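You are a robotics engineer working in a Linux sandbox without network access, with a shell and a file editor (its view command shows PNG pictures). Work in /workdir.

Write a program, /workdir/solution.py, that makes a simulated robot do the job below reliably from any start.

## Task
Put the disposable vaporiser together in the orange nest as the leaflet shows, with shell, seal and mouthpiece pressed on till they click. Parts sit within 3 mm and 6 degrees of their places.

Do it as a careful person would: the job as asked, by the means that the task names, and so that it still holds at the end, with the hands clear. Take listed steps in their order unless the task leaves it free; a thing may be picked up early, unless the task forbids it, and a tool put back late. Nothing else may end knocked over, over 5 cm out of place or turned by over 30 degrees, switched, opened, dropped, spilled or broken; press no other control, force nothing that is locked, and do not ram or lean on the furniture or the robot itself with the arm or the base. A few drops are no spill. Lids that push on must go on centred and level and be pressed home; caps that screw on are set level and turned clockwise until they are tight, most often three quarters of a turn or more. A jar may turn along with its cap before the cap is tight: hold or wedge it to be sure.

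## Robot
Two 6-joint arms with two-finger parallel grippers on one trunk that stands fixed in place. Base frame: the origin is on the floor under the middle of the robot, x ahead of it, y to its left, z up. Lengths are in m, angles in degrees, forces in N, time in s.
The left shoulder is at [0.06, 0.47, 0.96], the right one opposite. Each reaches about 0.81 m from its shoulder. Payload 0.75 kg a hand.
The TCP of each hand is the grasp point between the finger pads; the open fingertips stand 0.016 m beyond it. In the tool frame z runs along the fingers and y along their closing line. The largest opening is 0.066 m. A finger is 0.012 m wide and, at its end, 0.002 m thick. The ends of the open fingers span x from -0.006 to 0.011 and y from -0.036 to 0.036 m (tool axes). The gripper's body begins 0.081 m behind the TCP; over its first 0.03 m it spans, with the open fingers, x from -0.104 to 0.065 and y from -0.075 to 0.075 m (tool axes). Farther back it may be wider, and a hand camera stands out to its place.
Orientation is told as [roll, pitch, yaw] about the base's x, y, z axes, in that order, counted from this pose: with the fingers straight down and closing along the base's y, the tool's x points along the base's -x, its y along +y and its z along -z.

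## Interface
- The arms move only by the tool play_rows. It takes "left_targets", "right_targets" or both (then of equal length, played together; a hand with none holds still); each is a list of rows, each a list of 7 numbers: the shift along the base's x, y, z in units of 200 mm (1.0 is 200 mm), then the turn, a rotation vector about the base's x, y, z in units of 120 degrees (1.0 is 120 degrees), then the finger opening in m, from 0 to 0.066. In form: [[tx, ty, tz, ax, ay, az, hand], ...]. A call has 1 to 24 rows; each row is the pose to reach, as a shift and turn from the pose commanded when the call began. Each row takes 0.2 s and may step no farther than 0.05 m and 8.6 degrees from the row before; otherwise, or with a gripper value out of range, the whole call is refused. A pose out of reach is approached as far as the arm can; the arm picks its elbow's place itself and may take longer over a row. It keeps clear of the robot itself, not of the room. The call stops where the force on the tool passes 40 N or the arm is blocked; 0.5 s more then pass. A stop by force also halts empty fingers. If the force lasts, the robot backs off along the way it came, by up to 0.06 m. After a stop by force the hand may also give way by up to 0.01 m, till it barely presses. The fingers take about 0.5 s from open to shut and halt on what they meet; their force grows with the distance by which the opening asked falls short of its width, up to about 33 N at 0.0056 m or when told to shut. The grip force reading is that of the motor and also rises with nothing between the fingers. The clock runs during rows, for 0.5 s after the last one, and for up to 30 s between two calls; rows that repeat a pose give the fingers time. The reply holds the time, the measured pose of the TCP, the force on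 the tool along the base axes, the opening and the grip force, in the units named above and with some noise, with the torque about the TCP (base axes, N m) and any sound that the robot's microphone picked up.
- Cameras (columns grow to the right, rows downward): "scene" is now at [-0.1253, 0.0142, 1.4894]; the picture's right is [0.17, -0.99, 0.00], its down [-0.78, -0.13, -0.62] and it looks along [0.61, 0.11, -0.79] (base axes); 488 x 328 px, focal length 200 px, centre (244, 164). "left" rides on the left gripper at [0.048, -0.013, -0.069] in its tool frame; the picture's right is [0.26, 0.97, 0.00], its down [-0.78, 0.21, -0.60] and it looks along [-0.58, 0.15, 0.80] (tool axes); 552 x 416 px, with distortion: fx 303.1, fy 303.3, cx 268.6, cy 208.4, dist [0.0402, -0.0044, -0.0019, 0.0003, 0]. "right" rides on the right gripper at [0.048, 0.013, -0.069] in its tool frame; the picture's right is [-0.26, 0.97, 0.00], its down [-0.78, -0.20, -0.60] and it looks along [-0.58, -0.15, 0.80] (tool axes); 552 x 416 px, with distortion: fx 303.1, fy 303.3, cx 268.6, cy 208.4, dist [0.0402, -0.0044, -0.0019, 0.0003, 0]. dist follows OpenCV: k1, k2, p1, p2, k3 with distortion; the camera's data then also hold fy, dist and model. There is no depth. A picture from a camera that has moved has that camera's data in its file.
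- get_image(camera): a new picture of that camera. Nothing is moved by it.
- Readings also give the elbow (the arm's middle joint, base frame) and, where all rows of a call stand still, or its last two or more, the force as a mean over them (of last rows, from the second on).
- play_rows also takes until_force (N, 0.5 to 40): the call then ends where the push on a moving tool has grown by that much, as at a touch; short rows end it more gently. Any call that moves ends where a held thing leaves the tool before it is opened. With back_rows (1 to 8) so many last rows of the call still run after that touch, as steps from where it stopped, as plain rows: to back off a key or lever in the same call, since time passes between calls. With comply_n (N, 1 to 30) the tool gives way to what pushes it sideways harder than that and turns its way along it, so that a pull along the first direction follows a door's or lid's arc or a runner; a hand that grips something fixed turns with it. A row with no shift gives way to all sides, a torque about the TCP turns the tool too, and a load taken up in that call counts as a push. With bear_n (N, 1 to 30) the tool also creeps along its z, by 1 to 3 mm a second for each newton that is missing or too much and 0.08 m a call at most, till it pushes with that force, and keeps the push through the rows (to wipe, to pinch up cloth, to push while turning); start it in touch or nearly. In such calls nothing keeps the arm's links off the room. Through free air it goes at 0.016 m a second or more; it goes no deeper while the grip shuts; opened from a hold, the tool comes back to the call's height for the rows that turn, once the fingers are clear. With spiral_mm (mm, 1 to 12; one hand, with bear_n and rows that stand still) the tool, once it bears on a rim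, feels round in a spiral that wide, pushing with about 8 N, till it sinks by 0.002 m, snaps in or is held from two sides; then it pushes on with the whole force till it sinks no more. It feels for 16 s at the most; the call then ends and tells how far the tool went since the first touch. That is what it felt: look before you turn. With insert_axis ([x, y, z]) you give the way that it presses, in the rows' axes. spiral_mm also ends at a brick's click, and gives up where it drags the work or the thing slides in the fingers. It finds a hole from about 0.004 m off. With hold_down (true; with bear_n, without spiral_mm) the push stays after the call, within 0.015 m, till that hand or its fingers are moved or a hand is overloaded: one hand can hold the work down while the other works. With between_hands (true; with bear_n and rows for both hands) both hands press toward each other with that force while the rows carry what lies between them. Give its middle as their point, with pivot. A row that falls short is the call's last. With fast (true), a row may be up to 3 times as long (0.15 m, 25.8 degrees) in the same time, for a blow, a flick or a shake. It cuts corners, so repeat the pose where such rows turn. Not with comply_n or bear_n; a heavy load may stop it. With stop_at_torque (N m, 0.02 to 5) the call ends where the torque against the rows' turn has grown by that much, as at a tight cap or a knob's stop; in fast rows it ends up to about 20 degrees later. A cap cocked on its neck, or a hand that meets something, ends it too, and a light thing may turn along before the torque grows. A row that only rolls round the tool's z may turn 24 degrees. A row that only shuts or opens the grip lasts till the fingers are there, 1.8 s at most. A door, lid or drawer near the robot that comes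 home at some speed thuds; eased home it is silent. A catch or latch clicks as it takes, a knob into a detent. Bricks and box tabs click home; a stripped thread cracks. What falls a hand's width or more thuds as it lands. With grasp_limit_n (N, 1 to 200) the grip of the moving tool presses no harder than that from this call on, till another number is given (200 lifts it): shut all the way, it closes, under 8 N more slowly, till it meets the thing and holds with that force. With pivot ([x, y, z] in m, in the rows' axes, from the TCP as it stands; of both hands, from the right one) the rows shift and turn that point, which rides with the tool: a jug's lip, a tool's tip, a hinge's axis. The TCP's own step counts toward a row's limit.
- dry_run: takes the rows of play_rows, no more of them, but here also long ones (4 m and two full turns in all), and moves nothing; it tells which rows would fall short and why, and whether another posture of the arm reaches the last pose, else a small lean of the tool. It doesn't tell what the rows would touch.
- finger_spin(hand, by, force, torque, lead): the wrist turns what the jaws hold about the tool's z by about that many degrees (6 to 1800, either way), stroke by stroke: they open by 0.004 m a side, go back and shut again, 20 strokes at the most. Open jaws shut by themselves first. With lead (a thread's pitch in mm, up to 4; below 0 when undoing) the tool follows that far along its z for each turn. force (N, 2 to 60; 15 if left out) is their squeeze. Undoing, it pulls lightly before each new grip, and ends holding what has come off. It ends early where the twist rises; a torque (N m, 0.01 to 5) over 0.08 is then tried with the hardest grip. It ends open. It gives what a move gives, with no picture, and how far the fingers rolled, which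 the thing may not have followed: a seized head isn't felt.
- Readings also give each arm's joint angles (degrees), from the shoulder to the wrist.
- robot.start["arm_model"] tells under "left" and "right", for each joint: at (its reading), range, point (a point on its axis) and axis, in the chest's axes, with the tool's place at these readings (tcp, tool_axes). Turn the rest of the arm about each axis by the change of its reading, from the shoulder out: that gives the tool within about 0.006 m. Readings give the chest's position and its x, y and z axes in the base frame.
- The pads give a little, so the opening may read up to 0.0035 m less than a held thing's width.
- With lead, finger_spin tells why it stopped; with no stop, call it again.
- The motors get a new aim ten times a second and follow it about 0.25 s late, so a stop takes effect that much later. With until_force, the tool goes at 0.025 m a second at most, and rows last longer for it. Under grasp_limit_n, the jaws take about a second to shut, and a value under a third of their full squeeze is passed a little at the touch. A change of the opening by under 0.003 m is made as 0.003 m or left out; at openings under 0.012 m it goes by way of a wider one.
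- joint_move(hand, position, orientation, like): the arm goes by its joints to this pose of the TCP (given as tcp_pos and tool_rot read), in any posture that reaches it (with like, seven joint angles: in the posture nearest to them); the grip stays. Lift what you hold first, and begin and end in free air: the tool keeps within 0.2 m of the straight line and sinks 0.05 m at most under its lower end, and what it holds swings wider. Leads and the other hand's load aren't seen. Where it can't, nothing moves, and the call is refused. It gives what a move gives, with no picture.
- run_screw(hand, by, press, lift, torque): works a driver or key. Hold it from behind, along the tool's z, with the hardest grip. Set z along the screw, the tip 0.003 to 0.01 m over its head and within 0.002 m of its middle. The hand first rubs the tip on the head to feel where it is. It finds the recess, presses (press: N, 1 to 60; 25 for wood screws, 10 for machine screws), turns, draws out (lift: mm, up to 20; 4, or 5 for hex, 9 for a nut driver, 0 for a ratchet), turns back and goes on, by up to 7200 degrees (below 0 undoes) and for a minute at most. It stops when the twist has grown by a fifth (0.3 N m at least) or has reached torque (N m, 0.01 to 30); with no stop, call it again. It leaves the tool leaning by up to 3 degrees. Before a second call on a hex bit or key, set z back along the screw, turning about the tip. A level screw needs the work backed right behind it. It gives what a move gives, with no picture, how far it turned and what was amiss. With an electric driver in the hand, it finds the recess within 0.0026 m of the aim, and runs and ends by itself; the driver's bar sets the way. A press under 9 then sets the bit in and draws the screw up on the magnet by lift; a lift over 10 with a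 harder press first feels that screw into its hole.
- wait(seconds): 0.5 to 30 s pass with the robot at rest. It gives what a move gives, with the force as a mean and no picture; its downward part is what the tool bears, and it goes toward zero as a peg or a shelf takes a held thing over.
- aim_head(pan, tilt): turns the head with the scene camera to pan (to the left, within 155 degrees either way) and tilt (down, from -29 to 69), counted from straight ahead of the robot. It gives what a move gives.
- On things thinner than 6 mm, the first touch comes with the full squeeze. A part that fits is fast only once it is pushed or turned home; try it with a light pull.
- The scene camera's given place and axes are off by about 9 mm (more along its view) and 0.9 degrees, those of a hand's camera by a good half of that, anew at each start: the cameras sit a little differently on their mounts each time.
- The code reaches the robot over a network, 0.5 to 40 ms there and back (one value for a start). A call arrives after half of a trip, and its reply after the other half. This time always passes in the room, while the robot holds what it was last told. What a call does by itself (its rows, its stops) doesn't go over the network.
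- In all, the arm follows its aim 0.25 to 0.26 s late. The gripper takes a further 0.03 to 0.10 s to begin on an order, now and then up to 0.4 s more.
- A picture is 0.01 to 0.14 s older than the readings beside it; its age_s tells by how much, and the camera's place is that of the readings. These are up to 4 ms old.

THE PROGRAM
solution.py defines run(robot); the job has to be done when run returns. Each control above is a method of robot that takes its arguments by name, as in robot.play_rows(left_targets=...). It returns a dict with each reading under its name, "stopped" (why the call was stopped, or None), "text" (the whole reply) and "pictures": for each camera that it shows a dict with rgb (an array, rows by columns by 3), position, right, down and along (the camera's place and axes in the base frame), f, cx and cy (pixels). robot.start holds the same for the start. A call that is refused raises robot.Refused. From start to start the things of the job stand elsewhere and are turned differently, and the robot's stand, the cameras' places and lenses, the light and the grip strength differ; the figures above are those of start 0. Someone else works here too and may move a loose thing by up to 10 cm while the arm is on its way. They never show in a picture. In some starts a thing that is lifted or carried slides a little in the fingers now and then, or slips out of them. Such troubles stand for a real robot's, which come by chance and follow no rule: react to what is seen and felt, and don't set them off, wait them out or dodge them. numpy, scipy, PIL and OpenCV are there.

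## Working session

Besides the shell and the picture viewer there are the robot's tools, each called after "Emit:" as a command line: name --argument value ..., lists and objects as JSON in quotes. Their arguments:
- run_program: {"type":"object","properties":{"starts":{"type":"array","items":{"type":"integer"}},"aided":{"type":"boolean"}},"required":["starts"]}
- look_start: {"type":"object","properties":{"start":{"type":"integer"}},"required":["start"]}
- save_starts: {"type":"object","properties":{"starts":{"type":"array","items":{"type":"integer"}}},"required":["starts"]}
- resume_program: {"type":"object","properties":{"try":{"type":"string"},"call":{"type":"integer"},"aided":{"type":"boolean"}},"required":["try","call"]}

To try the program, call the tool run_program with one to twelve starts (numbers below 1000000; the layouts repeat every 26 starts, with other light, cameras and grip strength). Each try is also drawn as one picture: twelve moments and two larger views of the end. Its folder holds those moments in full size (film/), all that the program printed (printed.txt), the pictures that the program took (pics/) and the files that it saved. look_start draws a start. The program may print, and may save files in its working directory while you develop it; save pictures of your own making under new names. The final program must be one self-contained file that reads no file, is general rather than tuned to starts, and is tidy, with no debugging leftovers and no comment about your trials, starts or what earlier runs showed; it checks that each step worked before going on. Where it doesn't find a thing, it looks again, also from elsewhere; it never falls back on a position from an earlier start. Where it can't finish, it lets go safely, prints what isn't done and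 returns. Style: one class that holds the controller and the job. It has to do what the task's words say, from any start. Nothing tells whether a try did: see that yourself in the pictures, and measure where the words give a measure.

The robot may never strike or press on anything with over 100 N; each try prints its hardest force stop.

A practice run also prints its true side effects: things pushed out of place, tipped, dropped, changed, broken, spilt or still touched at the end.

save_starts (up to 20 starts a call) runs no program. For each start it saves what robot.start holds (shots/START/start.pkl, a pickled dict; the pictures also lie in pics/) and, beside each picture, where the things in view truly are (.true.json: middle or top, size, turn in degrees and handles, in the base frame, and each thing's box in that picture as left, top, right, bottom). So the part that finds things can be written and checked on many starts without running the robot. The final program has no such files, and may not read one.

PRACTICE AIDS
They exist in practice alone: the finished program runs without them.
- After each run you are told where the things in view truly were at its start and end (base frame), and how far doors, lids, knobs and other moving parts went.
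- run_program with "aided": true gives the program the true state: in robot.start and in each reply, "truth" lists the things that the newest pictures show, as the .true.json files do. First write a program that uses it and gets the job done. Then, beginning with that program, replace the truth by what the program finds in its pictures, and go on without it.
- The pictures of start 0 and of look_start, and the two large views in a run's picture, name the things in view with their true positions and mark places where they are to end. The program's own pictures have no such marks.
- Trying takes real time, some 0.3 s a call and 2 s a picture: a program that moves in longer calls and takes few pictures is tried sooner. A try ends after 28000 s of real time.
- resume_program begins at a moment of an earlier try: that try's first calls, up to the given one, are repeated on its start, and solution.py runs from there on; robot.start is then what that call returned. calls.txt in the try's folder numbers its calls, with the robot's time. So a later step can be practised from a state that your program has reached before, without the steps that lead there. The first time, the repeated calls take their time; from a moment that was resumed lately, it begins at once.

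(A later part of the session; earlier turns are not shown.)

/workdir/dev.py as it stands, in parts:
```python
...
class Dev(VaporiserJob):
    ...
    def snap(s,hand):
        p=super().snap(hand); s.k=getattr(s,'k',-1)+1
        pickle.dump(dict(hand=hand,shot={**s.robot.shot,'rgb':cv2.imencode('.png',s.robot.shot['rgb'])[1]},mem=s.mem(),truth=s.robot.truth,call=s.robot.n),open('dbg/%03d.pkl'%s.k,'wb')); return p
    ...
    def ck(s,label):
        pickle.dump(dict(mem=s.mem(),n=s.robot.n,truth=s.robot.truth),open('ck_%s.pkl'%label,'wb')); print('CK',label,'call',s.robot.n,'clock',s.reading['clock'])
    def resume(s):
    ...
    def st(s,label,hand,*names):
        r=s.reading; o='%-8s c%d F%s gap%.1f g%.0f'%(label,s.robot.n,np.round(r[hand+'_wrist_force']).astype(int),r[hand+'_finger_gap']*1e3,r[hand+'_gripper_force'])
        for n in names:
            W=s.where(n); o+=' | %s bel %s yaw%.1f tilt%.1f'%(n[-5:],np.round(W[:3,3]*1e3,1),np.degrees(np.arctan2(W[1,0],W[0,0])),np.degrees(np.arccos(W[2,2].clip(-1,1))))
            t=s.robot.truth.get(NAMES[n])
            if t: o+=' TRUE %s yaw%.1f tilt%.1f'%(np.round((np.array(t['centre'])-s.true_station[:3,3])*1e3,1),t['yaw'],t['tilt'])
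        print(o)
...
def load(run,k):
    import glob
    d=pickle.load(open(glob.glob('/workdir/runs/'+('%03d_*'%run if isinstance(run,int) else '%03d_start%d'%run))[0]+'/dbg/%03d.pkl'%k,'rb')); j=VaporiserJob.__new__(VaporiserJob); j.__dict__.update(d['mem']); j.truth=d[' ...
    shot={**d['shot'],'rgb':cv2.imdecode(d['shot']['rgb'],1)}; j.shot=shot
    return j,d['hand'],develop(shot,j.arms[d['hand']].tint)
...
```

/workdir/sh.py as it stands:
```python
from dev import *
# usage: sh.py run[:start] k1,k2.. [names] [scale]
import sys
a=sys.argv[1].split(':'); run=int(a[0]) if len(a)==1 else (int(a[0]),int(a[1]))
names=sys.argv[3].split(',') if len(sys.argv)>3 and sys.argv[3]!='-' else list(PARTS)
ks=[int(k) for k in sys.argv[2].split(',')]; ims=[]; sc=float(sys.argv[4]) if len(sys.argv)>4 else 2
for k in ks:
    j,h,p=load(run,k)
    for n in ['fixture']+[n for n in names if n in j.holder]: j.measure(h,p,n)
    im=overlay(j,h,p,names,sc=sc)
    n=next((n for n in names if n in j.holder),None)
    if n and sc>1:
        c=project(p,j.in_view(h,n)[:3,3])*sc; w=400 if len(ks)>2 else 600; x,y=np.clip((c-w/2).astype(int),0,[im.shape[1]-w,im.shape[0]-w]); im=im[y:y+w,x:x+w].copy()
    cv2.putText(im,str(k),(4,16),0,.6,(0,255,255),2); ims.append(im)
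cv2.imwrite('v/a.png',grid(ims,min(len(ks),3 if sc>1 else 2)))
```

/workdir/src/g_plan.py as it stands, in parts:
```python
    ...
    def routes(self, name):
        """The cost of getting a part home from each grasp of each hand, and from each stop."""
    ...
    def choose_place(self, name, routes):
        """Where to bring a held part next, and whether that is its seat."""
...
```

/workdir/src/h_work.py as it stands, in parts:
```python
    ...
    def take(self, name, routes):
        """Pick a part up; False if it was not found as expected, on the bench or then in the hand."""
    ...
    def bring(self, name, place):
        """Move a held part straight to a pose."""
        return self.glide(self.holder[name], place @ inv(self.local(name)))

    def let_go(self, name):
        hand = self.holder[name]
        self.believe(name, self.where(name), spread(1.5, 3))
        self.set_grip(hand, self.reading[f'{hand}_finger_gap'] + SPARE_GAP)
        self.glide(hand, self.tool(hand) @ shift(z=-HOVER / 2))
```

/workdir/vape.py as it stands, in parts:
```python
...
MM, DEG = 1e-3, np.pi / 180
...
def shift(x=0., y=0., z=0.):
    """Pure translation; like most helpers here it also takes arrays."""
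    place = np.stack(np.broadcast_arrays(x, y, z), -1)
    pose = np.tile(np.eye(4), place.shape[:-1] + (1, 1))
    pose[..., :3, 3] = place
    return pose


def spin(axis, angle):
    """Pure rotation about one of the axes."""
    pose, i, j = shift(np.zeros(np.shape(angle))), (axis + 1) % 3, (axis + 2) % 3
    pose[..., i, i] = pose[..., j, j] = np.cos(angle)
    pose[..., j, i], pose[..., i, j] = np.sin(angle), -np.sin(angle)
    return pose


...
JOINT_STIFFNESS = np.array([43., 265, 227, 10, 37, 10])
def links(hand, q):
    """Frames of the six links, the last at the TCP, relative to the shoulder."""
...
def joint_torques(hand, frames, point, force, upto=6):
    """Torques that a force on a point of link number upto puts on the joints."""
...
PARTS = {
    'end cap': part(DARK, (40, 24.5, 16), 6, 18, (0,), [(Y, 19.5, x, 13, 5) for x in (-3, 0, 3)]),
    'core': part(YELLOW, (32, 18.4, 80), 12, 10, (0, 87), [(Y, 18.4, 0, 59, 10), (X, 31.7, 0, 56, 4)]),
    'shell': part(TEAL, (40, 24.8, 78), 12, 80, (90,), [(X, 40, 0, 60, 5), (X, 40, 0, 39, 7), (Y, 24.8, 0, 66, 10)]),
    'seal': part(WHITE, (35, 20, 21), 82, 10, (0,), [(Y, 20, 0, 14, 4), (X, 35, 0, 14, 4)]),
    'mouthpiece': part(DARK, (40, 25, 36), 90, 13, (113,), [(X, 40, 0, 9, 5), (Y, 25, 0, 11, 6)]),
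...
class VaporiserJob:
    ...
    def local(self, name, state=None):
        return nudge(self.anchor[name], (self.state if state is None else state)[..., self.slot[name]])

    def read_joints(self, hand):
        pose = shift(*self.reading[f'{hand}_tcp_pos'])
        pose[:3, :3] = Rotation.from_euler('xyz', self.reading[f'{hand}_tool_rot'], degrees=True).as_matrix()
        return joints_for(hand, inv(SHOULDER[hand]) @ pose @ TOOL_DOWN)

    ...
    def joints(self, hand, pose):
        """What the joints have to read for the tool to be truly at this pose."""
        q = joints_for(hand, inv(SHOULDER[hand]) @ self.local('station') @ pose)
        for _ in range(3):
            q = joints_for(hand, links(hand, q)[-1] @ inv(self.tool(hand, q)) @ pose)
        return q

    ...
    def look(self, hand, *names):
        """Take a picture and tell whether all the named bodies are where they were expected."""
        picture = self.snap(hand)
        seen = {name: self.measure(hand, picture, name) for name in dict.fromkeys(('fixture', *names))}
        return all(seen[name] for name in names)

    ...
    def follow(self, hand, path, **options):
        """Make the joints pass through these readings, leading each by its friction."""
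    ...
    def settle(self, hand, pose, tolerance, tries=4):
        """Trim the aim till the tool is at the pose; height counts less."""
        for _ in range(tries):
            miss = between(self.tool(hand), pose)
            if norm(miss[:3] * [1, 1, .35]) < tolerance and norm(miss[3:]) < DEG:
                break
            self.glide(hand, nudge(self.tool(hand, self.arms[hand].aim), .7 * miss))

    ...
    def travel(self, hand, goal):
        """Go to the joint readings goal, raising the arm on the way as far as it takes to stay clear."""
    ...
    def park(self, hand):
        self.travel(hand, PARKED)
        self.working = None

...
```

View /workdir/v/a.png

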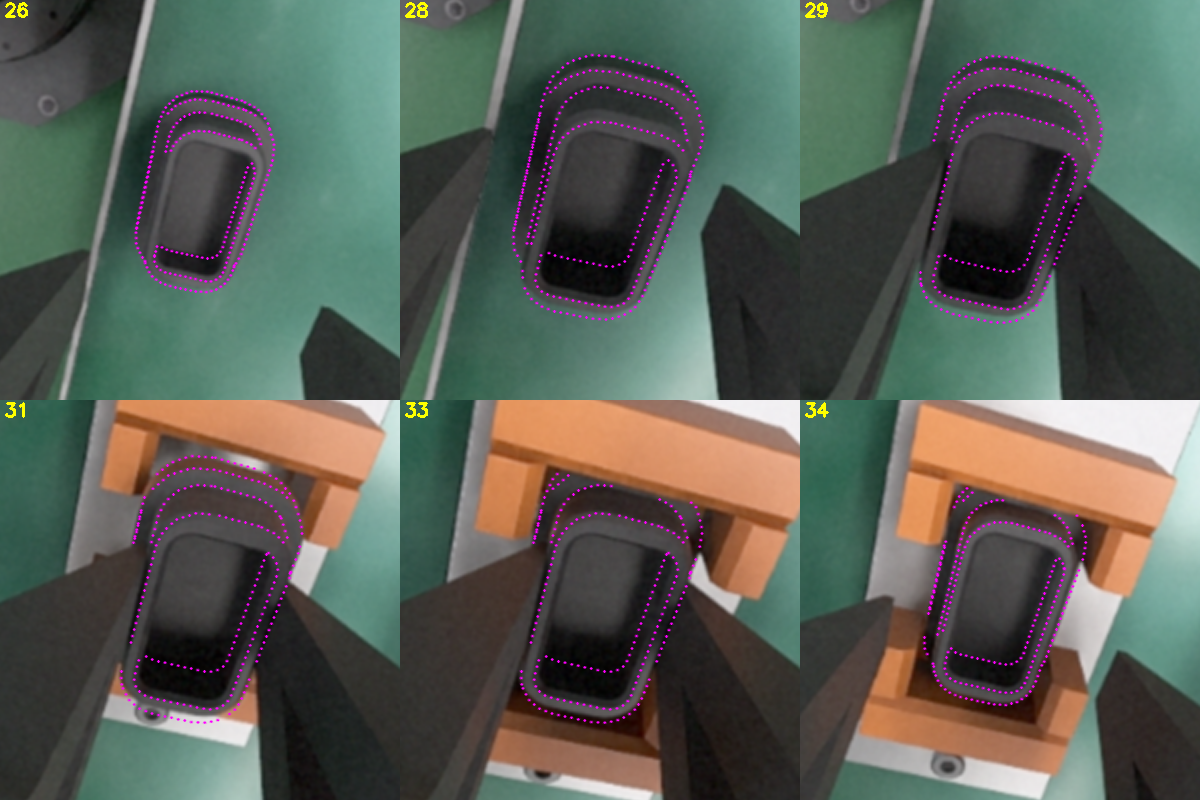

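```bash
cd /workdir
cat > solution.py <<'E'
import sys
sys.path.insert(0,'/workdir')
from dev import *
def run(robot):
    j=Dev(robot); at=j.resume(); j.verbose=False
    j.let_go('core'); h='left'; j.look(h,'core'); j.st('free',h,'core'); j.home.append('core')
    n='shell'
    while True:
        r=j.routes(n); print(j.take(n,r)); h=j.holder[n]; j.st('taken',h,n)
        P,home=j.choose_place(n,r); print(home)
        if home: break
        j.travel(h,j.joints(h,shift(z=.025)@P@inv(j.local(n)))); j.look(h,n); j.st('hover',h,n)
        j.bring(n,shift(z=-.001)@P); j.st('down',h,n); j.let_go(n); j.look(h,n); j.st('free',h,n)
    up=PARTS[n].entry; j.ck('shelltaken'); j.verbose=True
    j.travel(h,j.joints(h,shift(z=up+.015)@P@inv(j.local(n)))); j.look(h,'core',n); j.st('hover',h,n,'core')
    j.bring(n,shift(z=up+.003)@P); j.look(h,'core',n); j.st('low',h,n)
    j.settle(h,shift(z=up+.003)@P@inv(j.local(n)),.0005); j.look(h,n); j.st('settled',h,n); j.ck('shellover')
    for z in (.05,.02,.012,.006,0,-.003):
        j.bring(n,shift(z=z)@P); j.look(h,n); j.st('down',h,n)
    j.ck('shelldown')
E
```

```text
(no output)
```

Emit:
resume_program --try "013_start8" --call 112 --aided true

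```text
start 8: the program ran to its end; ended at 306 s after 33 calls; force stops 0; side effects: w shell is still touched; picture: runs/014_start8/film.png
truly, at the start (base frame, m): end cap middle [0.249, 0.029, 0.768], turned -88.0 degrees; filled core middle [0.42, 0.21, 0.806], turned -90.0 degrees; teal shell middle [0.343, 0.11, 0.772], turned -43.0 degrees; top seal middle [0.401, -0.114, 0.771], turned -139.0 degrees; mouthpiece middle [0.359, -0.023, 0.771], turned -53.0 degrees; belt stop key middle [0.54, -0.085, 0.825], slid to -0.0 (shut 0.0, open 0.005); belt start key middle [0.54, -0.022, 0.825], slid to -0.0 (shut 0.0, open 0.005); counter zero key middle [0.54, -0.148, 0.825], slid to -0.0 (shut 0.0, open 0.005); emergency stop middle [0.533, -0.225, 0.843], slid to -0.0 (shut 0.0, open 0.009); belt speed dial middle [0.648, -0.098, 0.825], turned to 70.0 degrees (shut 0.0, open 140.0); main switch of the belt middle [0.648, -0.022, 0.825], turned to 90.0 degrees (shut 0.0, open 90.0); bench lamp switch middle [0.648, -0.174, 0.825], turned to 90.0 degrees (shut 0.0, open 90.0); call lamp switch middle [0.648, -0.25, 0.825], turned to 0.0 degrees (shut 0.0, open 90.0); reject bin middle [0.61, 0.15, 0.802], turned -90.0 degrees; tester power switch middle [0.573, -0.397, 0.81], turned to 90.0 degrees (shut 0.0, open 90.0)
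truly, at the end (base frame, m): end cap middle [0.43, 0.08, 0.774], turned -90.0 degrees; filled core middle [0.43, 0.08, 0.812], turned -90.0 degrees; teal shell middle [0.431, 0.08, 0.812], turned 90.0 degrees; top seal middle [0.401, -0.114, 0.771], turned -139.0 degrees; mouthpiece middle [0.359, -0.023, 0.771], turned -53.0 degrees; belt start key middle [0.54, -0.022, 0.825], slid to -0.0 (shut 0.0, open 0.005); reject bin middle [0.61, 0.15, 0.802], turned -90.0 degrees; main switch of the belt middle [0.648, -0.022, 0.825], turned to 90.0 degrees (shut 0.0, open 90.0); belt speed dial middle [0.648, -0.098, 0.825], turned to 70.0 degrees (shut 0.0, open 140.0); test key middle [0.519, -0.397, 0.81], slid to -0.0 (shut 0.0, open 0.005); emergency stop middle [0.533, -0.225, 0.843], slid to -0.0 (shut 0.0, open 0.009); bench lamp switch middle [0.648, -0.174, 0.825], turned to 90.0 degrees (shut 0.0, open 90.0); tester power switch middle [0.573, -0.397, 0.81], turned to 90.0 degrees (shut 0.0, open 90.0); middle right parts cabinet drawer middle [0.725, 0.324, 0.858], slid to 0.0 (shut 0.0, open 0.125); bottom right parts cabinet drawer middle [0.725, 0.324, 0.788], slid to 0.0 (shut 0.0, open 0.125); call lamp switch middle [0.648, -0.25, 0.825], turned to 0.0 degrees (shut 0.0, open 90.0)
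truly, parts that move: belt stop key slides from 0 (shut) to 5 (open) mm: -0 at the start, -0 to -0 on the way, -0 at the end; belt start key slides from 0 (shut) to 5 (open) mm: -0 at the start, -0 to -0 on the way, -0 at the end; counter zero key slides from 0 (shut) to 5 (open) mm: -0 at the start, -0 to -0 on the way, -0 at the end; emergency stop slides from 0 (shut) to 9 (open) mm: -0 at the start, -0 to -0 on the way, -0 at the end; belt speed dial turns from 0 (shut) to 140 (open) degrees: 70 at the start, 70 to 70 on the way, 70 at the end; main switch of the belt turns from 0 (shut) to 90 (open) degrees: 90 at the start, 90 to 90 on the way, 90 at the end; bench lamp switch turns from 0 (shut) to 90 (open) degrees: 90 at the start, 90 to 90 on the way, 90 at the end; call lamp switch turns from 0 (shut) to 90 (open) degrees: 0 at the start, 0 to 0 on the way, 0 at the end
0.1 tilt0.6 TRUE [ -1.   1. 142.] yaw90.0 tilt0.0 | core bel [ 0.   0.1 51.7] yaw-89.5 tilt0.7 TRUE [ 0.  0. 52.] yaw-90.0 tilt0.0
  pic49 c132 l fixture    ok  n103 q0.89 s0.8 [ 0.16 -0.12 -0.01 -0.05  0.06  0.08]
  pic49 c132 l shell      ok  n228 q0.79 s0.6 [-0.02 -0.    0.09  0.03 -0.06 -0.02]
low      c132 F[-1  0  2] gap39.2 g33 | shell bel [ -0.    0.2 133. ] yaw90.2 tilt0.4 TRUE [  0.   0. 132.] yaw90.0 tilt0.0
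  pic50 c133 l fixture    ok  n100 q0.94 s0.7 [ 0.15 -0.04 -0.01 -0.05  0.04  0.02]
  pic50 c133 l shell      ok  n227 q0.80 s0.5 [-0.01 -0.01  0.07  0.03 -0.03 -0.  ]
settled  c133 F[-1  0  2] gap39.2 g33 | shell bel [ -0.1   0.2 132.9] yaw90.2 tilt0.4 TRUE [  0.   0. 132.] yaw90.0 tilt0.0
CK shellover call 133 clock 293.7
  pic51 c135 l fixture    ok  n108 q0.95 s0.4 [-0.07 -0.04  0.   -0.04  0.01 -0.04]
  pic51 c135 l shell      ok  n229 q0.79 s0.8 [-0.05  0.04 -0.01 -0.06 -0.11 -0.03]
down     c135 F[ 0 -2  2] gap39.2 g33 | shell bel [ -0.6  -0.  100.2] yaw89.9 tilt0.3 TRUE [ -1.   0. 100.] yaw90.0 tilt0.0
  pic52 c137 l fixture    ok  n61 q0.82 s0.8 [-0.01 -0.28  0.1  -0.02  0.02 -0.04]
  pic52 c137 l shell      ok  n255 q0.71 s0.4 [-0.02 -0.    0.    0.04 -0.05 -0.03]
down     c137 F[ 0 -1  1] gap39.2 g32 | shell bel [-0.7  0.9 69.7] yaw89.8 tilt0.1 TRUE [-1.  1. 69.] yaw90.0 tilt0.0
  pic53 c139 l fixture    ok  n54 q0.72 s1.2 [ 0.11 -0.23  0.03 -0.08 -0.01 -0.06]
  pic53 c139 l shell      ok  n253 q0.76 s0.4 [-0.02 -0.01  0.01  0.04 -0.04 -0.03]
down     c139 F[-3  3  2] gap39.2 g33 | shell bel [-0.5  0.7 61.6] yaw90.0 tilt0.2 TRUE [ 0.  1. 61.] yaw90.0 tilt0.0
  pic54 c141 l fixture    ok  n49 q0.61 s0.6 [ 0.13 -0.01 -0.03 -0.04 -0.02 -0.04]
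  pic54 c141 l shell      ok  n235 q0.77 s0.6 [-0.02 -0.03  0.02  0.08 -0.04 -0.02]
down     c141 F[-3  4  2] gap39.2 g33 | shell bel [-0.2  0.4 55.5] yaw90.0 tilt0.2 TRUE [ 0.  0. 55.] yaw90.0 tilt0.0
  pic55 c143 l fixture    ok  n53 q0.60 s0.8 [-0.02  0.2   0.05 -0.03  0.04 -0.03]
  pic55 c143 l shell      ok  n234 q0.75 s0.6 [-0.03 -0.03  0.01  0.06 -0.04 -0.01]
down     c143 F[-6  9  7] gap39.2 g33 | shell bel [ 0.2 -0.2 52.5] yaw89.9 tilt0.2 TRUE [ 0.  0. 52.] yaw90.0 tilt0.0
  pic56 c145 l fixture    ok  n48 q0.60 s0.3 [-0.03  0.01  0.01 -0.    0.04  0.  ]
  pic56 c145 l shell      ok  n236 q0.79 s1.4 [-0.03 -0.02  0.06 -0.16 -0.09 -0.01]
down     c145 F[-6  9  9] gap39.2 g33 | shell bel [ 0.7 -0.3 52.5] yaw89.9 tilt0.3 TRUE [ 1.  0. 52.] yaw90.0 tilt0.0
CK shelldown call 145 clock 306.2
```

```bash
cd /workdir; grep -v "pic" runs/014_start8/printed.txt | head -12
cat > solution.py <<'E'
import sys
sys.path.insert(0,'/workdir')
from dev import *
def run(robot):
    j=Dev(robot); at=j.resume(); j.verbose=False; h='left'; n='shell'
    q=j.joints(h,PARTS[n].seat@spin(Z,np.pi)@inv(j.local(n))); fr=links(h,q); pt=(fr[-1]@j.local(n))[:3,3]
    per=joint_torques(h,fr,pt,[0,0,-1.])/JOINT_STIFFNESS; print(per/DEG)
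    for F in (5,10,14,18,22,26,30):
        s=j.follow(h,[q+F*per]); j.look(h,n); j.st('F%d'%F,h,n); print(j.reading['text'][:0],(j.read_joints(h)-q)/DEG)
        if s: break
    j.follow(h,[q]); j.let_go(n); j.look(h,n); j.st('free',h,n); j.home.append(n); j.ck('shell')
E
```

```text
RESUME /workdir/runs/013_start8/ck_coredown.pkl 0.0008
free     c115 F[ 1 -2 -2] gap46.2 g0 | core bel [-0.   0.1 51.7] yaw-89.5 tilt0.7 TRUE [ 0.  0. 52.] yaw-90.0 tilt0.0
True
taken    c126 F[ 1  0 -4] gap39.2 g33 | shell bel [-87.   30.8  41.7] yaw-42.7 tilt89.6 TRUE [-87.  31.  41.] yaw-43.0 tilt90.0
True
CK shelltaken call 126 clock 276.7
hover    c130 F[-1  1  3] gap39.2 g33 | shell bel [ -1.2   1.  142.3] yaw90.1 tilt0.6 TRUE [ -1.   1. 142.] yaw90.0 tilt0.0 | core bel [ 0.   0.1 51.7] yaw-89.5 tilt0.7 TRUE [ 0.  0. 52.] yaw-90.0 tilt0.0
low      c132 F[-1  0  2] gap39.2 g33 | shell bel [ -0.    0.2 133. ] yaw90.2 tilt0.4 TRUE [  0.   0. 132.] yaw90.0 tilt0.0
settled  c133 F[-1  0  2] gap39.2 g33 | shell bel [ -0.1   0.2 132.9] yaw90.2 tilt0.4 TRUE [  0.   0. 132.] yaw90.0 tilt0.0
CK shellover call 133 clock 293.7
down     c135 F[ 0 -2  2] gap39.2 g33 | shell bel [ -0.6  -0.  100.2] yaw89.9 tilt0.3 TRUE [ -1.   0. 100.] yaw90.0 tilt0.0
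down     c137 F[ 0 -1  1] gap39.2 g32 | shell bel [-0.7  0.9 69.7] yaw89.8 tilt0.1 TRUE [-1.  1. 69.] yaw90.0 tilt0.0
```

Emit:
resume_program --try "014_start8" --call 145 --aided true

```text
start 8: the program ran to its end; ended at 323 s after 16 calls; force stops 0; side effects: none; picture: runs/015_start8/film.png
truly, at the start (base frame, m): end cap middle [0.249, 0.029, 0.768], turned -88.0 degrees; filled core middle [0.42, 0.21, 0.806], turned -90.0 degrees; teal shell middle [0.343, 0.11, 0.772], turned -43.0 degrees; top seal middle [0.401, -0.114, 0.771], turned -139.0 degrees; mouthpiece middle [0.359, -0.023, 0.771], turned -53.0 degrees; belt stop key middle [0.54, -0.085, 0.825], slid to -0.0 (shut 0.0, open 0.005); belt start key middle [0.54, -0.022, 0.825], slid to -0.0 (shut 0.0, open 0.005); counter zero key middle [0.54, -0.148, 0.825], slid to -0.0 (shut 0.0, open 0.005); emergency stop middle [0.533, -0.225, 0.843], slid to -0.0 (shut 0.0, open 0.009); belt speed dial middle [0.648, -0.098, 0.825], turned to 70.0 degrees (shut 0.0, open 140.0); main switch of the belt middle [0.648, -0.022, 0.825], turned to 90.0 degrees (shut 0.0, open 90.0); bench lamp switch middle [0.648, -0.174, 0.825], turned to 90.0 degrees (shut 0.0, open 90.0); call lamp switch middle [0.648, -0.25, 0.825], turned to 0.0 degrees (shut 0.0, open 90.0); reject bin middle [0.61, 0.15, 0.802], turned -90.0 degrees; tester power switch middle [0.573, -0.397, 0.81], turned to 90.0 degrees (shut 0.0, open 90.0)
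truly, at the end (base frame, m): filled core middle [0.43, 0.08, 0.812], turned -91.0 degrees; teal shell middle [0.43, 0.08, 0.812], turned 91.0 degrees; top seal middle [0.401, -0.114, 0.771], turned -139.0 degrees; mouthpiece middle [0.359, -0.023, 0.771], turned -53.0 degrees; belt start key middle [0.54, -0.022, 0.825], slid to -0.0 (shut 0.0, open 0.005); belt stop key middle [0.54, -0.085, 0.825], slid to -0.0 (shut 0.0, open 0.005); reject bin middle [0.61, 0.15, 0.802], turned -90.0 degrees; counter zero key middle [0.54, -0.148, 0.825], slid to -0.0 (shut 0.0, open 0.005); main switch of the belt middle [0.648, -0.022, 0.825], turned to 90.0 degrees (shut 0.0, open 90.0); belt speed dial middle [0.648, -0.098, 0.825], turned to 70.0 degrees (shut 0.0, open 140.0); emergency stop middle [0.533, -0.225, 0.843], slid to -0.0 (shut 0.0, open 0.009); test key middle [0.519, -0.397, 0.81], slid to -0.0 (shut 0.0, open 0.005); bench lamp switch middle [0.648, -0.174, 0.825], turned to 90.0 degrees (shut 0.0, open 90.0); tester power switch middle [0.573, -0.397, 0.81], turned to 90.0 degrees (shut 0.0, open 90.0); call lamp switch middle [0.648, -0.25, 0.825], turned to 0.0 degrees (shut 0.0, open 90.0); middle right parts cabinet drawer middle [0.725, 0.324, 0.858], slid to 0.0 (shut 0.0, open 0.125)
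truly, parts that move: belt stop key slides from 0 (shut) to 5 (open) mm: -0 at the start, -0 to -0 on the way, -0 at the end; belt start key slides from 0 (shut) to 5 (open) mm: -0 at the start, -0 to -0 on the way, -0 at the end; counter zero key slides from 0 (shut) to 5 (open) mm: -0 at the start, -0 to -0 on the way, -0 at the end; emergency stop slides from 0 (shut) to 9 (open) mm: -0 at the start, -0 to -0 on the way, -0 at the end; belt speed dial turns from 0 (shut) to 140 (open) degrees: 70 at the start, 70 to 70 on the way, 70 at the end; main switch of the belt turns from 0 (shut) to 90 (open) degrees: 90 at the start, 90 to 90 on the way, 90 at the end; bench lamp switch turns from 0 (shut) to 90 (open) degrees: 90 at the start, 90 to 90 on the way, 90 at the end; call lamp switch turns from 0 (shut) to 90 (open) degrees: 0 at the start, 0 to 0 on the way, 0 at the end
RESUME /workdir/runs/014_start8/ck_shelldown.pkl 0.0005
[-0.    0.11  0.07  0.62 -0.18 -0.  ]
  [call 146 play_rows] None | clock: 307.7 / left joints allow a turn about the tool's z of: [120.0, -220.0] / heard: snap
F5       c147 F[ 4 -2 13] gap39.2 g34 | shell bel [-0.4  1.  51.3] yaw90.9 tilt1.2 TRUE [ 0.  1. 51.] yaw91.0 tilt1.0
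 [-0.25 -0.39 -0.22  1.7  -0.54 -0.56]
F10      c149 F[ 6 -5 21] gap39.2 g33 | shell bel [-2.6  1.4 51.1] yaw91.7 tilt2.6 TRUE [-1.  1. 51.] yaw91.0 tilt2.0
 [-0.25 -0.84 -0.12  3.12 -1.04 -0.49]
F14      c151 F[ 9 -7 26] gap39.2 g33 | shell bel [-4.6  1.  50.7] yaw92.3 tilt4.0 TRUE [-2.  1. 51.] yaw91.0 tilt3.0
 [-0.31 -1.18 -0.25  4.62 -1.71 -0.86]
F18      c153 F[ 9 -7 32] gap39.2 g33 | shell bel [-8.6  1.4 47.3] yaw93.5 tilt5.8 TRUE [-3.  2. 52.] yaw90.0 tilt6.0
 [-0.24 -1.27 -0.41  6.85 -2.23 -0.97]
F22      c155 F[ 11 -12  24] gap38.8 g31 | shell bel [-17.4   1.1  37.9] yaw95.4 tilt9.3 TRUE [-4.  3. 52.] yaw90.0 tilt8.0
 [-0.08 -1.26 -0.27 10.3  -3.79 -0.58]
  [call 156 play_rows] stopped in row 3 (left hand): the held thing left the tool; the commanded pose is now the measured one | clock: 316.9 / left joints allow a turn about the tool's z of: [120.0, -220.0] / stopped in row 3 (left hand): the held thing left the tool; the commanded pose is now the measured one
F26      c157 F[-4  4  6] gap0.0 g25 | shell bel [-40.5  33.8 -13.5] yaw100.3 tilt13.6 TRUE [ 0.  0. 51.] yaw90.0 tilt0.0
 [-0.06  2.28  2.21 16.36 -4.13 -0.4 ]
  [call 159 play_rows] None | clock: 320.5 / left joints allow a turn about the tool's z of: [120.0, -220.0] / heard: pop
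free     c161 F[ 3 -5 -4] gap16.0 g0 | shell bel [-11.  -16.5  57.8] yaw88.1 tilt1.4 TRUE [ 0.  0. 52.] yaw91.0 tilt0.0
CK shell call 161 clock 322.7
```

```bash
cd /workdir
cat > solution.py <<'E'
import sys
sys.path.insert(0,'/workdir')
from dev import *
def press(j,h,n,P,Fs):
    q=j.joints(h,P@inv(j.local(n))); fr=links(h,q); pt=(fr[-1]@j.local(n))[:3,3]
    per=joint_torques(h,fr,pt,[0,0,-1.])/JOINT_STIFFNESS
    for F in Fs:
        s=j.follow(h,[q+F*per]); heard='heard' in j.reading['text']; j.look(h,n); j.st('F%d'%F,h,n)
        if s or heard: break
    j.follow(h,[q])
def run(robot):
    j=Dev(robot); at=j.resume(); j.verbose=False; h='left'; n='shell'
    press(j,h,n,PARTS[n].seat@spin(Z,np.pi),(0,1,2,3,4,5,6,7,8))
    j.let_go(n); j.look(h,n); j.st('free',h,n); j.home.append(n); j.ck('shell')
    for n,base in (('seal','shell'),('mouthpiece','seal')):
        while True:
            r=j.routes(n); print(j.take(n,r)); h=j.holder[n]; j.st('taken',h,n)
            P,home=j.choose_place(n,r)
            if home: break
            j.travel(h,j.joints(h,shift(z=.025)@P@inv(j.local(n)))); j.look(h,n)
            j.bring(n,shift(z=-.001)@P); j.st('down',h,n); j.let_go(n); j.look(h,n); j.st('free',h,n)
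        up=PARTS[n].entry; j.ck(n+'taken')
        j.travel(h,j.joints(h,shift(z=up+.015)@P@inv(j.local(n)))); j.look(h,base,n)
        j.bring(n,shift(z=up+.003)@P); j.look(h,base,n)
        j.settle(h,shift(z=up+.003)@P@inv(j.local(n)),.0005); j.look(h,n); j.st('settled',h,n); j.ck(n+'over')
        for z in (.005,.002):
            j.bring(n,shift(z=z)@P); j.look(h,n); j.st('down',h,n)
        press(j,h,n,P,(0,2,4,6,8,10,13))
        j.let_go(n); j.look(h,n); j.st('free',h,n); j.home.append(n); j.ck(n)
    j.park(h)
E
```

```text
(no output)
```

Emit:
resume_program --try "014_start8" --call 145 --aided true

```text
start 8: the program ran to its end; ended at 495 s after 120 calls; force stops 0; side effects: none; picture: runs/016_start8/film.png
truly, at the start (base frame, m): end cap middle [0.249, 0.029, 0.768], turned -88.0 degrees; filled core middle [0.42, 0.21, 0.806], turned -90.0 degrees; teal shell middle [0.343, 0.11, 0.772], turned -43.0 degrees; top seal middle [0.401, -0.114, 0.771], turned -139.0 degrees; mouthpiece middle [0.359, -0.023, 0.771], turned -53.0 degrees; belt stop key middle [0.54, -0.085, 0.825], slid to -0.0 (shut 0.0, open 0.005); belt start key middle [0.54, -0.022, 0.825], slid to -0.0 (shut 0.0, open 0.005); counter zero key middle [0.54, -0.148, 0.825], slid to -0.0 (shut 0.0, open 0.005); emergency stop middle [0.533, -0.225, 0.843], slid to -0.0 (shut 0.0, open 0.009); belt speed dial middle [0.648, -0.098, 0.825], turned to 70.0 degrees (shut 0.0, open 140.0); main switch of the belt middle [0.648, -0.022, 0.825], turned to 90.0 degrees (shut 0.0, open 90.0); bench lamp switch middle [0.648, -0.174, 0.825], turned to 90.0 degrees (shut 0.0, open 90.0); call lamp switch middle [0.648, -0.25, 0.825], turned to 0.0 degrees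 (shut 0.0, open 90.0); reject bin middle [0.61, 0.15, 0.802], turned -90.0 degrees; tester power switch middle [0.573, -0.397, 0.81], turned to 90.0 degrees (shut 0.0, open 90.0)
truly, at the end (base frame, m): end cap middle [0.43, 0.08, 0.774], turned -90.0 degrees; teal shell middle [0.43, 0.08, 0.811], turned 90.0 degrees; mouthpiece middle [0.43, 0.08, 0.868], turned 90.0 degrees; test key middle [0.519, -0.397, 0.81], slid to -0.0 (shut 0.0, open 0.005); tester power switch middle [0.573, -0.397, 0.81], turned to 90.0 degrees (shut 0.0, open 90.0); emergency stop middle [0.533, -0.225, 0.843], slid to -0.0 (shut 0.0, open 0.009); top third parts cabinet drawer middle [0.725, 0.421, 0.929], slid to 0.0 (shut 0.0, open 0.125); call lamp switch middle [0.648, -0.25, 0.825], turned to 0.0 degrees (shut 0.0, open 90.0)
truly, parts that move: belt stop key slides from 0 (shut) to 5 (open) mm: -0 at the start, -0 to -0 on the way, -0 at the end; belt start key slides from 0 (shut) to 5 (open) mm: -0 at the start, -0 to -0 on the way, -0 at the end; counter zero key slides from 0 (shut) to 5 (open) mm: -0 at the start, -0 to -0 on the way, -0 at the end; emergency stop slides from 0 (shut) to 9 (open) mm: -0 at the start, -0 to -0 on the way, -0 at the end; belt speed dial turns from 0 (shut) to 140 (open) degrees: 70 at the start, 70 to 70 on the way, 70 at the end; main switch of the belt turns from 0 (shut) to 90 (open) degrees: 90 at the start, 90 to 90 on the way, 90 at the end; bench lamp switch turns from 0 (shut) to 90 (open) degrees: 90 at the start, 90 to 90 on the way, 90 at the end; call lamp switch turns from 0 (shut) to 90 (open) degrees: 0 at the start, 0 to 0 on the way, 0 at the end
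  c190 F[ 0 -2 12] gap34.0 g33 | seal bel [-0.7 -0.7 94.7] yaw90.1 tilt0.3 TRUE [ 1. -1. 94.] yaw-88.0 tilt1.0
F4       c192 F[ 0  0 15] gap34.0 g33 | seal bel [-1.4 -0.4 94.6] yaw90.6 tilt0.5 TRUE [ 0.  0. 94.] yaw-88.0 tilt0.0
F6       c194 F[ 0  1 16] gap34.0 g34 | seal bel [-2.3 -0.1 94.5] yaw91.1 tilt1.0 TRUE [-1.  0. 94.] yaw-88.0 tilt1.0
F8       c196 F[ 3  0 18] gap34.0 g33 | seal bel [-2.8  0.2 94.5] yaw91.5 tilt1.6 TRUE [-2.  0. 94.] yaw-87.0 tilt1.0
F10      c198 F[ 3 -1 20] gap34.0 g34 | seal bel [-3.6  0.5 94.5] yaw91.8 tilt1.7 TRUE [-2.  1. 94.] yaw-87.0 tilt1.0
F13      c200 F[ 5 -2 23] gap34.0 g33 | seal bel [-4.6  0.8 94.4] yaw92.1 tilt2.6 TRUE [-3.  1. 94.] yaw-87.0 tilt2.0
free     c204 F[ 4 -5 -3] gap50.0 g0 | seal bel [-0.8  0.3 95.2] yaw90.0 tilt0.1 TRUE [ 0.  0. 95.] yaw-90.0 tilt0.0
CK seal call 204 clock 380.3
True
taken    c217 F[-1  0 -3] gap39.2 g34 | piece bel [ -70.5 -102.2   39.8] yaw-52.8 tilt121.4 TRUE [ -71. -103.   39.] yaw-53.0 tilt113.0
down     c221 F[-6 -7  6] gap39.2 g33 | piece bel [ -80.3 -180.4   12.1] yaw-179.9 tilt113.1 TRUE [ -81. -180.   11.] yaw180.0 tilt105.0
free     c224 F[ 0  1 -4] gap55.2 g0 | piece bel [ -80.6 -178.6   10.6] yaw179.8 tilt112.7 TRUE [ -80. -178.   11.] yaw180.0 tilt113.0
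False
taken    c240 F[ 4 -6 -4] gap39.2 g34 | piece bel [ -81.2 -177.7   38. ] yaw179.9 tilt111.3 TRUE [ -81. -176.   38.] yaw180.0 tilt112.0
CK mouthpiecetaken call 240 clock 453.8
settled  c248 F[ 3 -5 -4] gap39.2 g33 | piece bel [ -0.   -0.2 124. ] yaw90.2 tilt0.3 TRUE [ -1.   0. 124.] yaw90.0 tilt1.0
CK mouthpieceover call 248 clock 468.6
down     c250 F[ 0 -2  2] gap39.2 g33 | piece bel [ -1.1   0.3 112.8] yaw90.0 tilt0.1 TRUE [ -2.   1. 113.] yaw90.0 tilt1.0
down     c252 F[0 2 4] gap39.2 g33 | piece bel [ -0.9   0.6 109.6] yaw90.1 tilt0.2 TRUE [ -2.   1. 110.] yaw90.0 tilt1.0
F0       c254 F[2 1 4] gap39.2 g33 | piece bel [ -0.6   0.2 109.2] yaw90.0 tilt0.1 TRUE [ -1.   0. 109.] yaw90.0 tilt1.0
F2       c256 F[ 2 -2  9] gap39.2 g33 | piece bel [ -0.6   0.4 108. ] yaw90.2 tilt0.5 TRUE [ -1.   1. 108.] yaw90.0 tilt1.0
  [call 257 play_rows] None | clock: 478.1 / left joints allow a turn about the tool's z of: [120.0, -230.0] / heard: snap
F4       c258 F[ 4 -4 12] gap39.2 g33 | piece bel [ -0.5   1.7 107.5] yaw90.6 tilt1.1 TRUE [ -1.   2. 108.] yaw90.0 tilt1.0
free     c262 F[ 3 -5 -4] gap55.2 g0 | piece bel [ -0.2  -0.1 108.6] yaw89.6 tilt2.5 TRUE [  0.   0. 108.] yaw90.0 tilt0.0
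CK mouthpiece call 262 clock 483.2
```

```bash
cd /workdir; cat runs/016_start8/printed.txt | cut -c1-200
```

```text
RESUME /workdir/runs/014_start8/ck_shelldown.pkl 0.0007
F0       c147 F[ 2 -5 -1] gap39.2 g33 | shell bel [ 0.7  0.  53.1] yaw90.0 tilt0.0 TRUE [ 1.  0. 52.] yaw90.0 tilt1.0
F1       c149 F[-1  3  8] gap39.2 g33 | shell bel [ 0.3  0.5 52.4] yaw90.2 tilt0.1 TRUE [ 0.  0. 52.] yaw90.0 tilt1.0
F2       c151 F[ 0  0 10] gap39.2 g33 | shell bel [ 0.2  0.7 52.3] yaw90.4 tilt0.2 TRUE [ 0.  1. 52.] yaw90.0 tilt1.0
F3       c153 F[ 1 -1 12] gap39.2 g33 | shell bel [ 0.2  0.7 52.3] yaw90.4 tilt0.2 TRUE [ 0.  1. 52.] yaw90.0 tilt1.0
F4       c155 F[ 3 -1 14] gap39.2 g33 | shell bel [ 0.2  0.9 52.1] yaw90.6 tilt0.5 TRUE [ 0.  1. 52.] yaw90.0 tilt1.0
F5       c157 F[ 3 -2 13] gap39.2 g33 | shell bel [ 0.1  1.  52. ] yaw90.8 tilt0.7 TRUE [ 0.  1. 51.] yaw91.0 tilt1.0
  [call 158 play_rows] None | clock: 318.2 / left joints allow a turn about the tool's z of: [120.0, -220.0] / heard: snap
F6       c159 F[ 4 -6 15] gap39.2 g33 | shell bel [-0.9  1.  51.3] yaw91.0 tilt1.2 TRUE [ 0.  1. 51.] yaw91.0 tilt1.0
free     c163 F[ 4 -5 -4] gap55.2 g0 | shell bel [-0.5  0.1 51.8] yaw90.1 tilt0.3 TRUE [ 0.  0. 51.] yaw90.0 tilt0.0
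CK shell call 163 clock 323.5
True
taken    c175 F[ 2 -4 -3] gap32.6 g32 | seal bel [ -30.2 -193.3   39.1] yaw38.0 tilt1.5 TRUE [ -29. -194.   39.] yaw-139.0 tilt0.0
CK sealtaken call 175 clock 349.2
settled  c182 F[ 4 -6 -1] gap34.0 g32 | seal bel [  0.    0.  104.7] yaw90.3 tilt0.1 TRUE [  1.   0. 104.] yaw-88.0 tilt1.0
CK sealover call 182 clock 360.2
down     c184 F[ 1 -2  4] gap34.0 g33 | seal bel [ 0.1  0.1 98.7] yaw90.2 tilt0.3 TRUE [ 1.  1. 98.] yaw-88.0 tilt1.0
down     c186 F[-1 -1  3] gap34.0 g33 | seal bel [-0.4  0.  95.4] yaw90.3 tilt0.2 TRUE [ 1.  0. 95.] yaw-88.0 tilt1.0
F0       c188 F[ 0 -2 10] gap34.0 g33 | seal bel [ 0.6 -1.  95.1] yaw89.8 tilt0.5 TRUE [ 2. -1. 95.] yaw-89.0 tilt1.0
F2       c190 F[ 0 -2 12] gap34.0 g33 | seal bel [-0.7 -0.7 94.7] yaw90.1 tilt0.3 TRUE [ 1. -1. 94.] yaw-88.0 tilt1.0
F4       c192 F[ 0  0 15] gap34.0 g33 | seal bel [-1.4 -0.4 94.6] yaw90.6 tilt0.5 TRUE [ 0.  0. 94.] yaw-88.0 tilt0.0
F6       c194 F[ 0  1 16] gap34.0 g34 | seal bel [-2.3 -0.1 94.5] yaw91.1 tilt1.0 TRUE [-1.  0. 94.] yaw-88.0 tilt1.0
F8       c196 F[ 3  0 18] gap34.0 g33 | seal bel [-2.8  0.2 94.5] yaw91.5 tilt1.6 TRUE [-2.  0. 94.] yaw-87.0 tilt1.0
F10      c198 F[ 3 -1 20] gap34.0 g34 | seal bel [-3.6  0.5 94.5] yaw91.8 tilt1.7 TRUE [-2.  1. 94.] yaw-87.0 tilt1.0
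F13      c200 F[ 5 -2 23] gap34.0 g33 | seal bel [-4.6  0.8 94.4] yaw92.1 tilt2.6 TRUE [-3.  1. 94.] yaw-87.0 tilt2.0
free     c204 F[ 4 -5 -3] gap50.0 g0 | seal bel [-0.8  0.3 95.2] yaw90.0 tilt0.1 TRUE [ 0.  0. 95.] yaw-90.0 tilt0.0
CK seal call 204 clock 380.3
True
taken    c217 F[-1  0 -3] gap39.2 g34 | piece bel [ -70.5 -102.2   39.8] yaw-52.8 tilt121.4 TRUE [ -71. -103.   39.] yaw-53.0 tilt113.0
down     c221 F[-6 -7  6] gap39.2 g33 | piece bel [ -80.3 -180.4   12.1] yaw-179.9 tilt113.1 TRUE [ -81. -180.   11.] yaw180.0 tilt105.0
free     c224 F[ 0  1 -4] gap55.2 g0 | piece bel [ -80.6 -178.6   10.6] yaw179.8 tilt112.7 TRUE [ -80. -178.   11.] yaw180.0 tilt113.0
False
taken    c240 F[ 4 -6 -4] gap39.2 g34 | piece bel [ -81.2 -177.7   38. ] yaw179.9 tilt111.3 TRUE [ -81. -176.   38.] yaw180.0 tilt112.0
CK mouthpiecetaken call 240 clock 453.8
settled  c248 F[ 3 -5 -4] gap39.2 g33 | piece bel [ -0.   -0.2 124. ] yaw90.2 tilt0.3 TRUE [ -1.   0. 124.] yaw90.0 tilt1.0
CK mouthpieceover call 248 clock 468.6
down     c250 F[ 0 -2  2] gap39.2 g33 | piece bel [ -1.1   0.3 112.8] yaw90.0 tilt0.1 TRUE [ -2.   1. 113.] yaw90.0 tilt1.0
down     c252 F[0 2 4] gap39.2 g33 | piece bel [ -0.9   0.6 109.6] yaw90.1 tilt0.2 TRUE [ -2.   1. 110.] yaw90.0 tilt1.0
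F0       c254 F[2 1 4] gap39.2 g33 | piece bel [ -0.6   0.2 109.2] yaw90.0 tilt0.1 TRUE [ -1.   0. 109.] yaw90.0 tilt1.0
F2       c256 F[ 2 -2  9] gap39.2 g33 | piece bel [ -0.6   0.4 108. ] yaw90.2 tilt0.5 TRUE [ -1.   1. 108.] yaw90.0 tilt1.0
  [call 257 play_rows] None | clock: 478.1 / left joints allow a turn about the tool's z of: [120.0, -230.0] / heard: snap
F4       c258 F[ 4 -4 12] gap39.2 g33 | piece bel [ -0.5   1.7 107.5] yaw90.6 tilt1.1 TRUE [ -1.   2. 108.] yaw90.0 tilt1.0
free     c262 F[ 3 -5 -4] gap55.2 g0 | piece bel [ -0.2  -0.1 108.6] yaw89.6 tilt2.5 TRUE [  0.   0. 108.] yaw90.0 tilt0.0
CK mouthpiece call 262 clock 483.2
```

View /workdir/runs/016_start8/film.png

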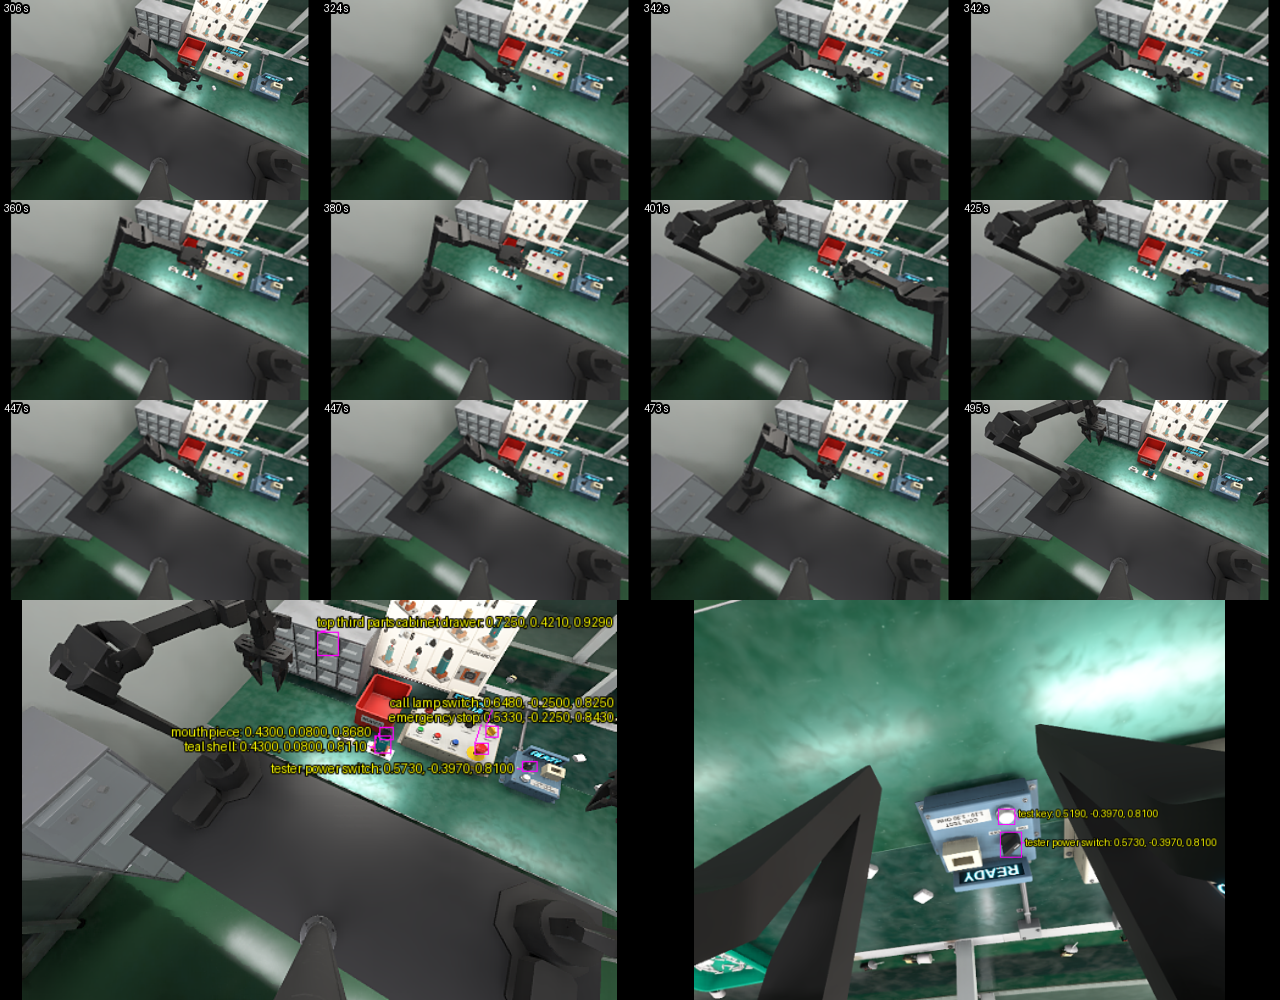

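```bash
cd /workdir; export OMP_NUM_THREADS=1 OPENBLAS_NUM_THREADS=1; ls runs/016_start8 runs/016_start8/film; python - <<'E'
import pickle,glob
for f in sorted(glob.glob('runs/016_start8/dbg/*.pkl')):
    d=pickle.load(open(f,'rb')); t=d['truth']
    print(f[-7:-4],d['call'],d['hand'][0],[(n[-5:],t[n]['centre'],t[n]['tilt']) for n in ('top seal','mouthpiece') if n in t]) if d['call']>180 else 0
print(t['top seal'])
E
```

```text
runs/016_start8:
calls.txt
ck_mouthpiece.pkl
ck_mouthpieceover.pkl
ck_mouthpiecetaken.pkl
ck_seal.pkl
ck_sealover.pkl
ck_sealtaken.pkl
ck_shell.pkl
dbg
film
film.png
pics
printed.txt
solution.py

runs/016_start8/film:
00_306s.png
01_324s.png
02_342s.png
03_342s.png
04_360s.png
05_380s.png
06_401s.png
07_425s.png
08_447s.png
09_447s.png
10_473s.png
11_495s.png
071 182 l [(' seal', [0.431, 0.08, 0.864], 1), ('piece', [0.359, -0.023, 0.771], 113)]
072 184 l [(' seal', [0.431, 0.081, 0.858], 1), ('piece', [0.359, -0.023, 0.771], 113)]
073 186 l [(' seal', [0.431, 0.08, 0.855], 1), ('piece', [0.359, -0.023, 0.771], 113)]
074 188 l [(' seal', [0.432, 0.079, 0.855], 1), ('piece', [0.359, -0.023, 0.771], 113)]
075 190 l [(' seal', [0.431, 0.079, 0.854], 1), ('piece', [0.359, -0.023, 0.771], 113)]
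076 192 l [(' seal', [0.43, 0.08, 0.854], 0), ('piece', [0.359, -0.023, 0.771], 113)]
077 194 l [(' seal', [0.429, 0.08, 0.854], 1), ('piece', [0.359, -0.023, 0.771], 113)]
078 196 l [(' seal', [0.428, 0.08, 0.854], 1), ('piece', [0.359, -0.023, 0.771], 113)]
079 198 l [(' seal', [0.428, 0.081, 0.854], 1), ('piece', [0.359, -0.023, 0.771], 113)]
080 200 l [(' seal', [0.427, 0.081, 0.854], 2), ('piece', [0.359, -0.023, 0.771], 113)]
081 204 l [(' seal', [0.43, 0.08, 0.855], 0), ('piece', [0.359, -0.023, 0.771], 113)]
082 210 r [(' seal', [0.43, 0.08, 0.855], 0), ('piece', [0.359, -0.023, 0.771], 113)]
083 212 r [(' seal', [0.43, 0.08, 0.855], 0), ('piece', [0.359, -0.023, 0.771], 113)]
084 214 r [(' seal', [0.43, 0.08, 0.855], 0), ('piece', [0.359, -0.023, 0.771], 113)]
085 217 r [(' seal', [0.43, 0.08, 0.855], 0), ('piece', [0.359, -0.023, 0.799], 113)]
086 220 r [(' seal', [0.43, 0.08, 0.855], 0), ('piece', [0.35, -0.099, 0.796], 104)]
087 224 r [(' seal', [0.43, 0.08, 0.855], 0), ('piece', [0.35, -0.098, 0.771], 113)]
088 230 l [(' seal', [0.43, 0.08, 0.855], 0), ('piece', [0.35, -0.098, 0.771], 113)]
089 232 l [(' seal', [0.43, 0.08, 0.855], 0), ('piece', [0.35, -0.098, 0.771], 113)]
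090 234 l [(' seal', [0.43, 0.08, 0.855], 0), ('piece', [0.35, -0.098, 0.771], 113)]
091 240 l [(' seal', [0.43, 0.08, 0.855], 0), ('piece', [0.349, -0.096, 0.798], 112)]
092 243 l [(' seal', [0.43, 0.08, 0.855], 0), ('piece', [0.428, 0.082, 0.894], 1)]
093 245 l [(' seal', [0.43, 0.08, 0.855], 0), ('piece', [0.429, 0.081, 0.884], 1)]
094 248 l [(' seal', [0.43, 0.08, 0.855], 0), ('piece', [0.429, 0.08, 0.884], 1)]
095 250 l [(' seal', [0.428, 0.08, 0.855], 1), ('piece', [0.428, 0.081, 0.873], 1)]
096 252 l [(' seal', [0.428, 0.081, 0.855], 1), ('piece', [0.428, 0.081, 0.87], 1)]
097 254 l [(' seal', [0.429, 0.08, 0.854], 1), ('piece', [0.429, 0.08, 0.869], 1)]
098 256 l [(' seal', [0.429, 0.081, 0.854], 1), ('piece', [0.429, 0.081, 0.868], 1)]
099 258 l [(' seal', [0.428, 0.082, 0.854], 1), ('piece', [0.429, 0.082, 0.868], 1)]
100 262 l [(' seal', [0.43, 0.08, 0.855], 0), ('piece', [0.43, 0.08, 0.868], 0)]
{'name': 'top seal', 'centre': [0.43, 0.08, 0.855], 'size': [0.035, 0.02, 0.021], 'yaw': -90.0, 'tilt': 0, 'foot_top_z': [0.844, 0.865]}
```

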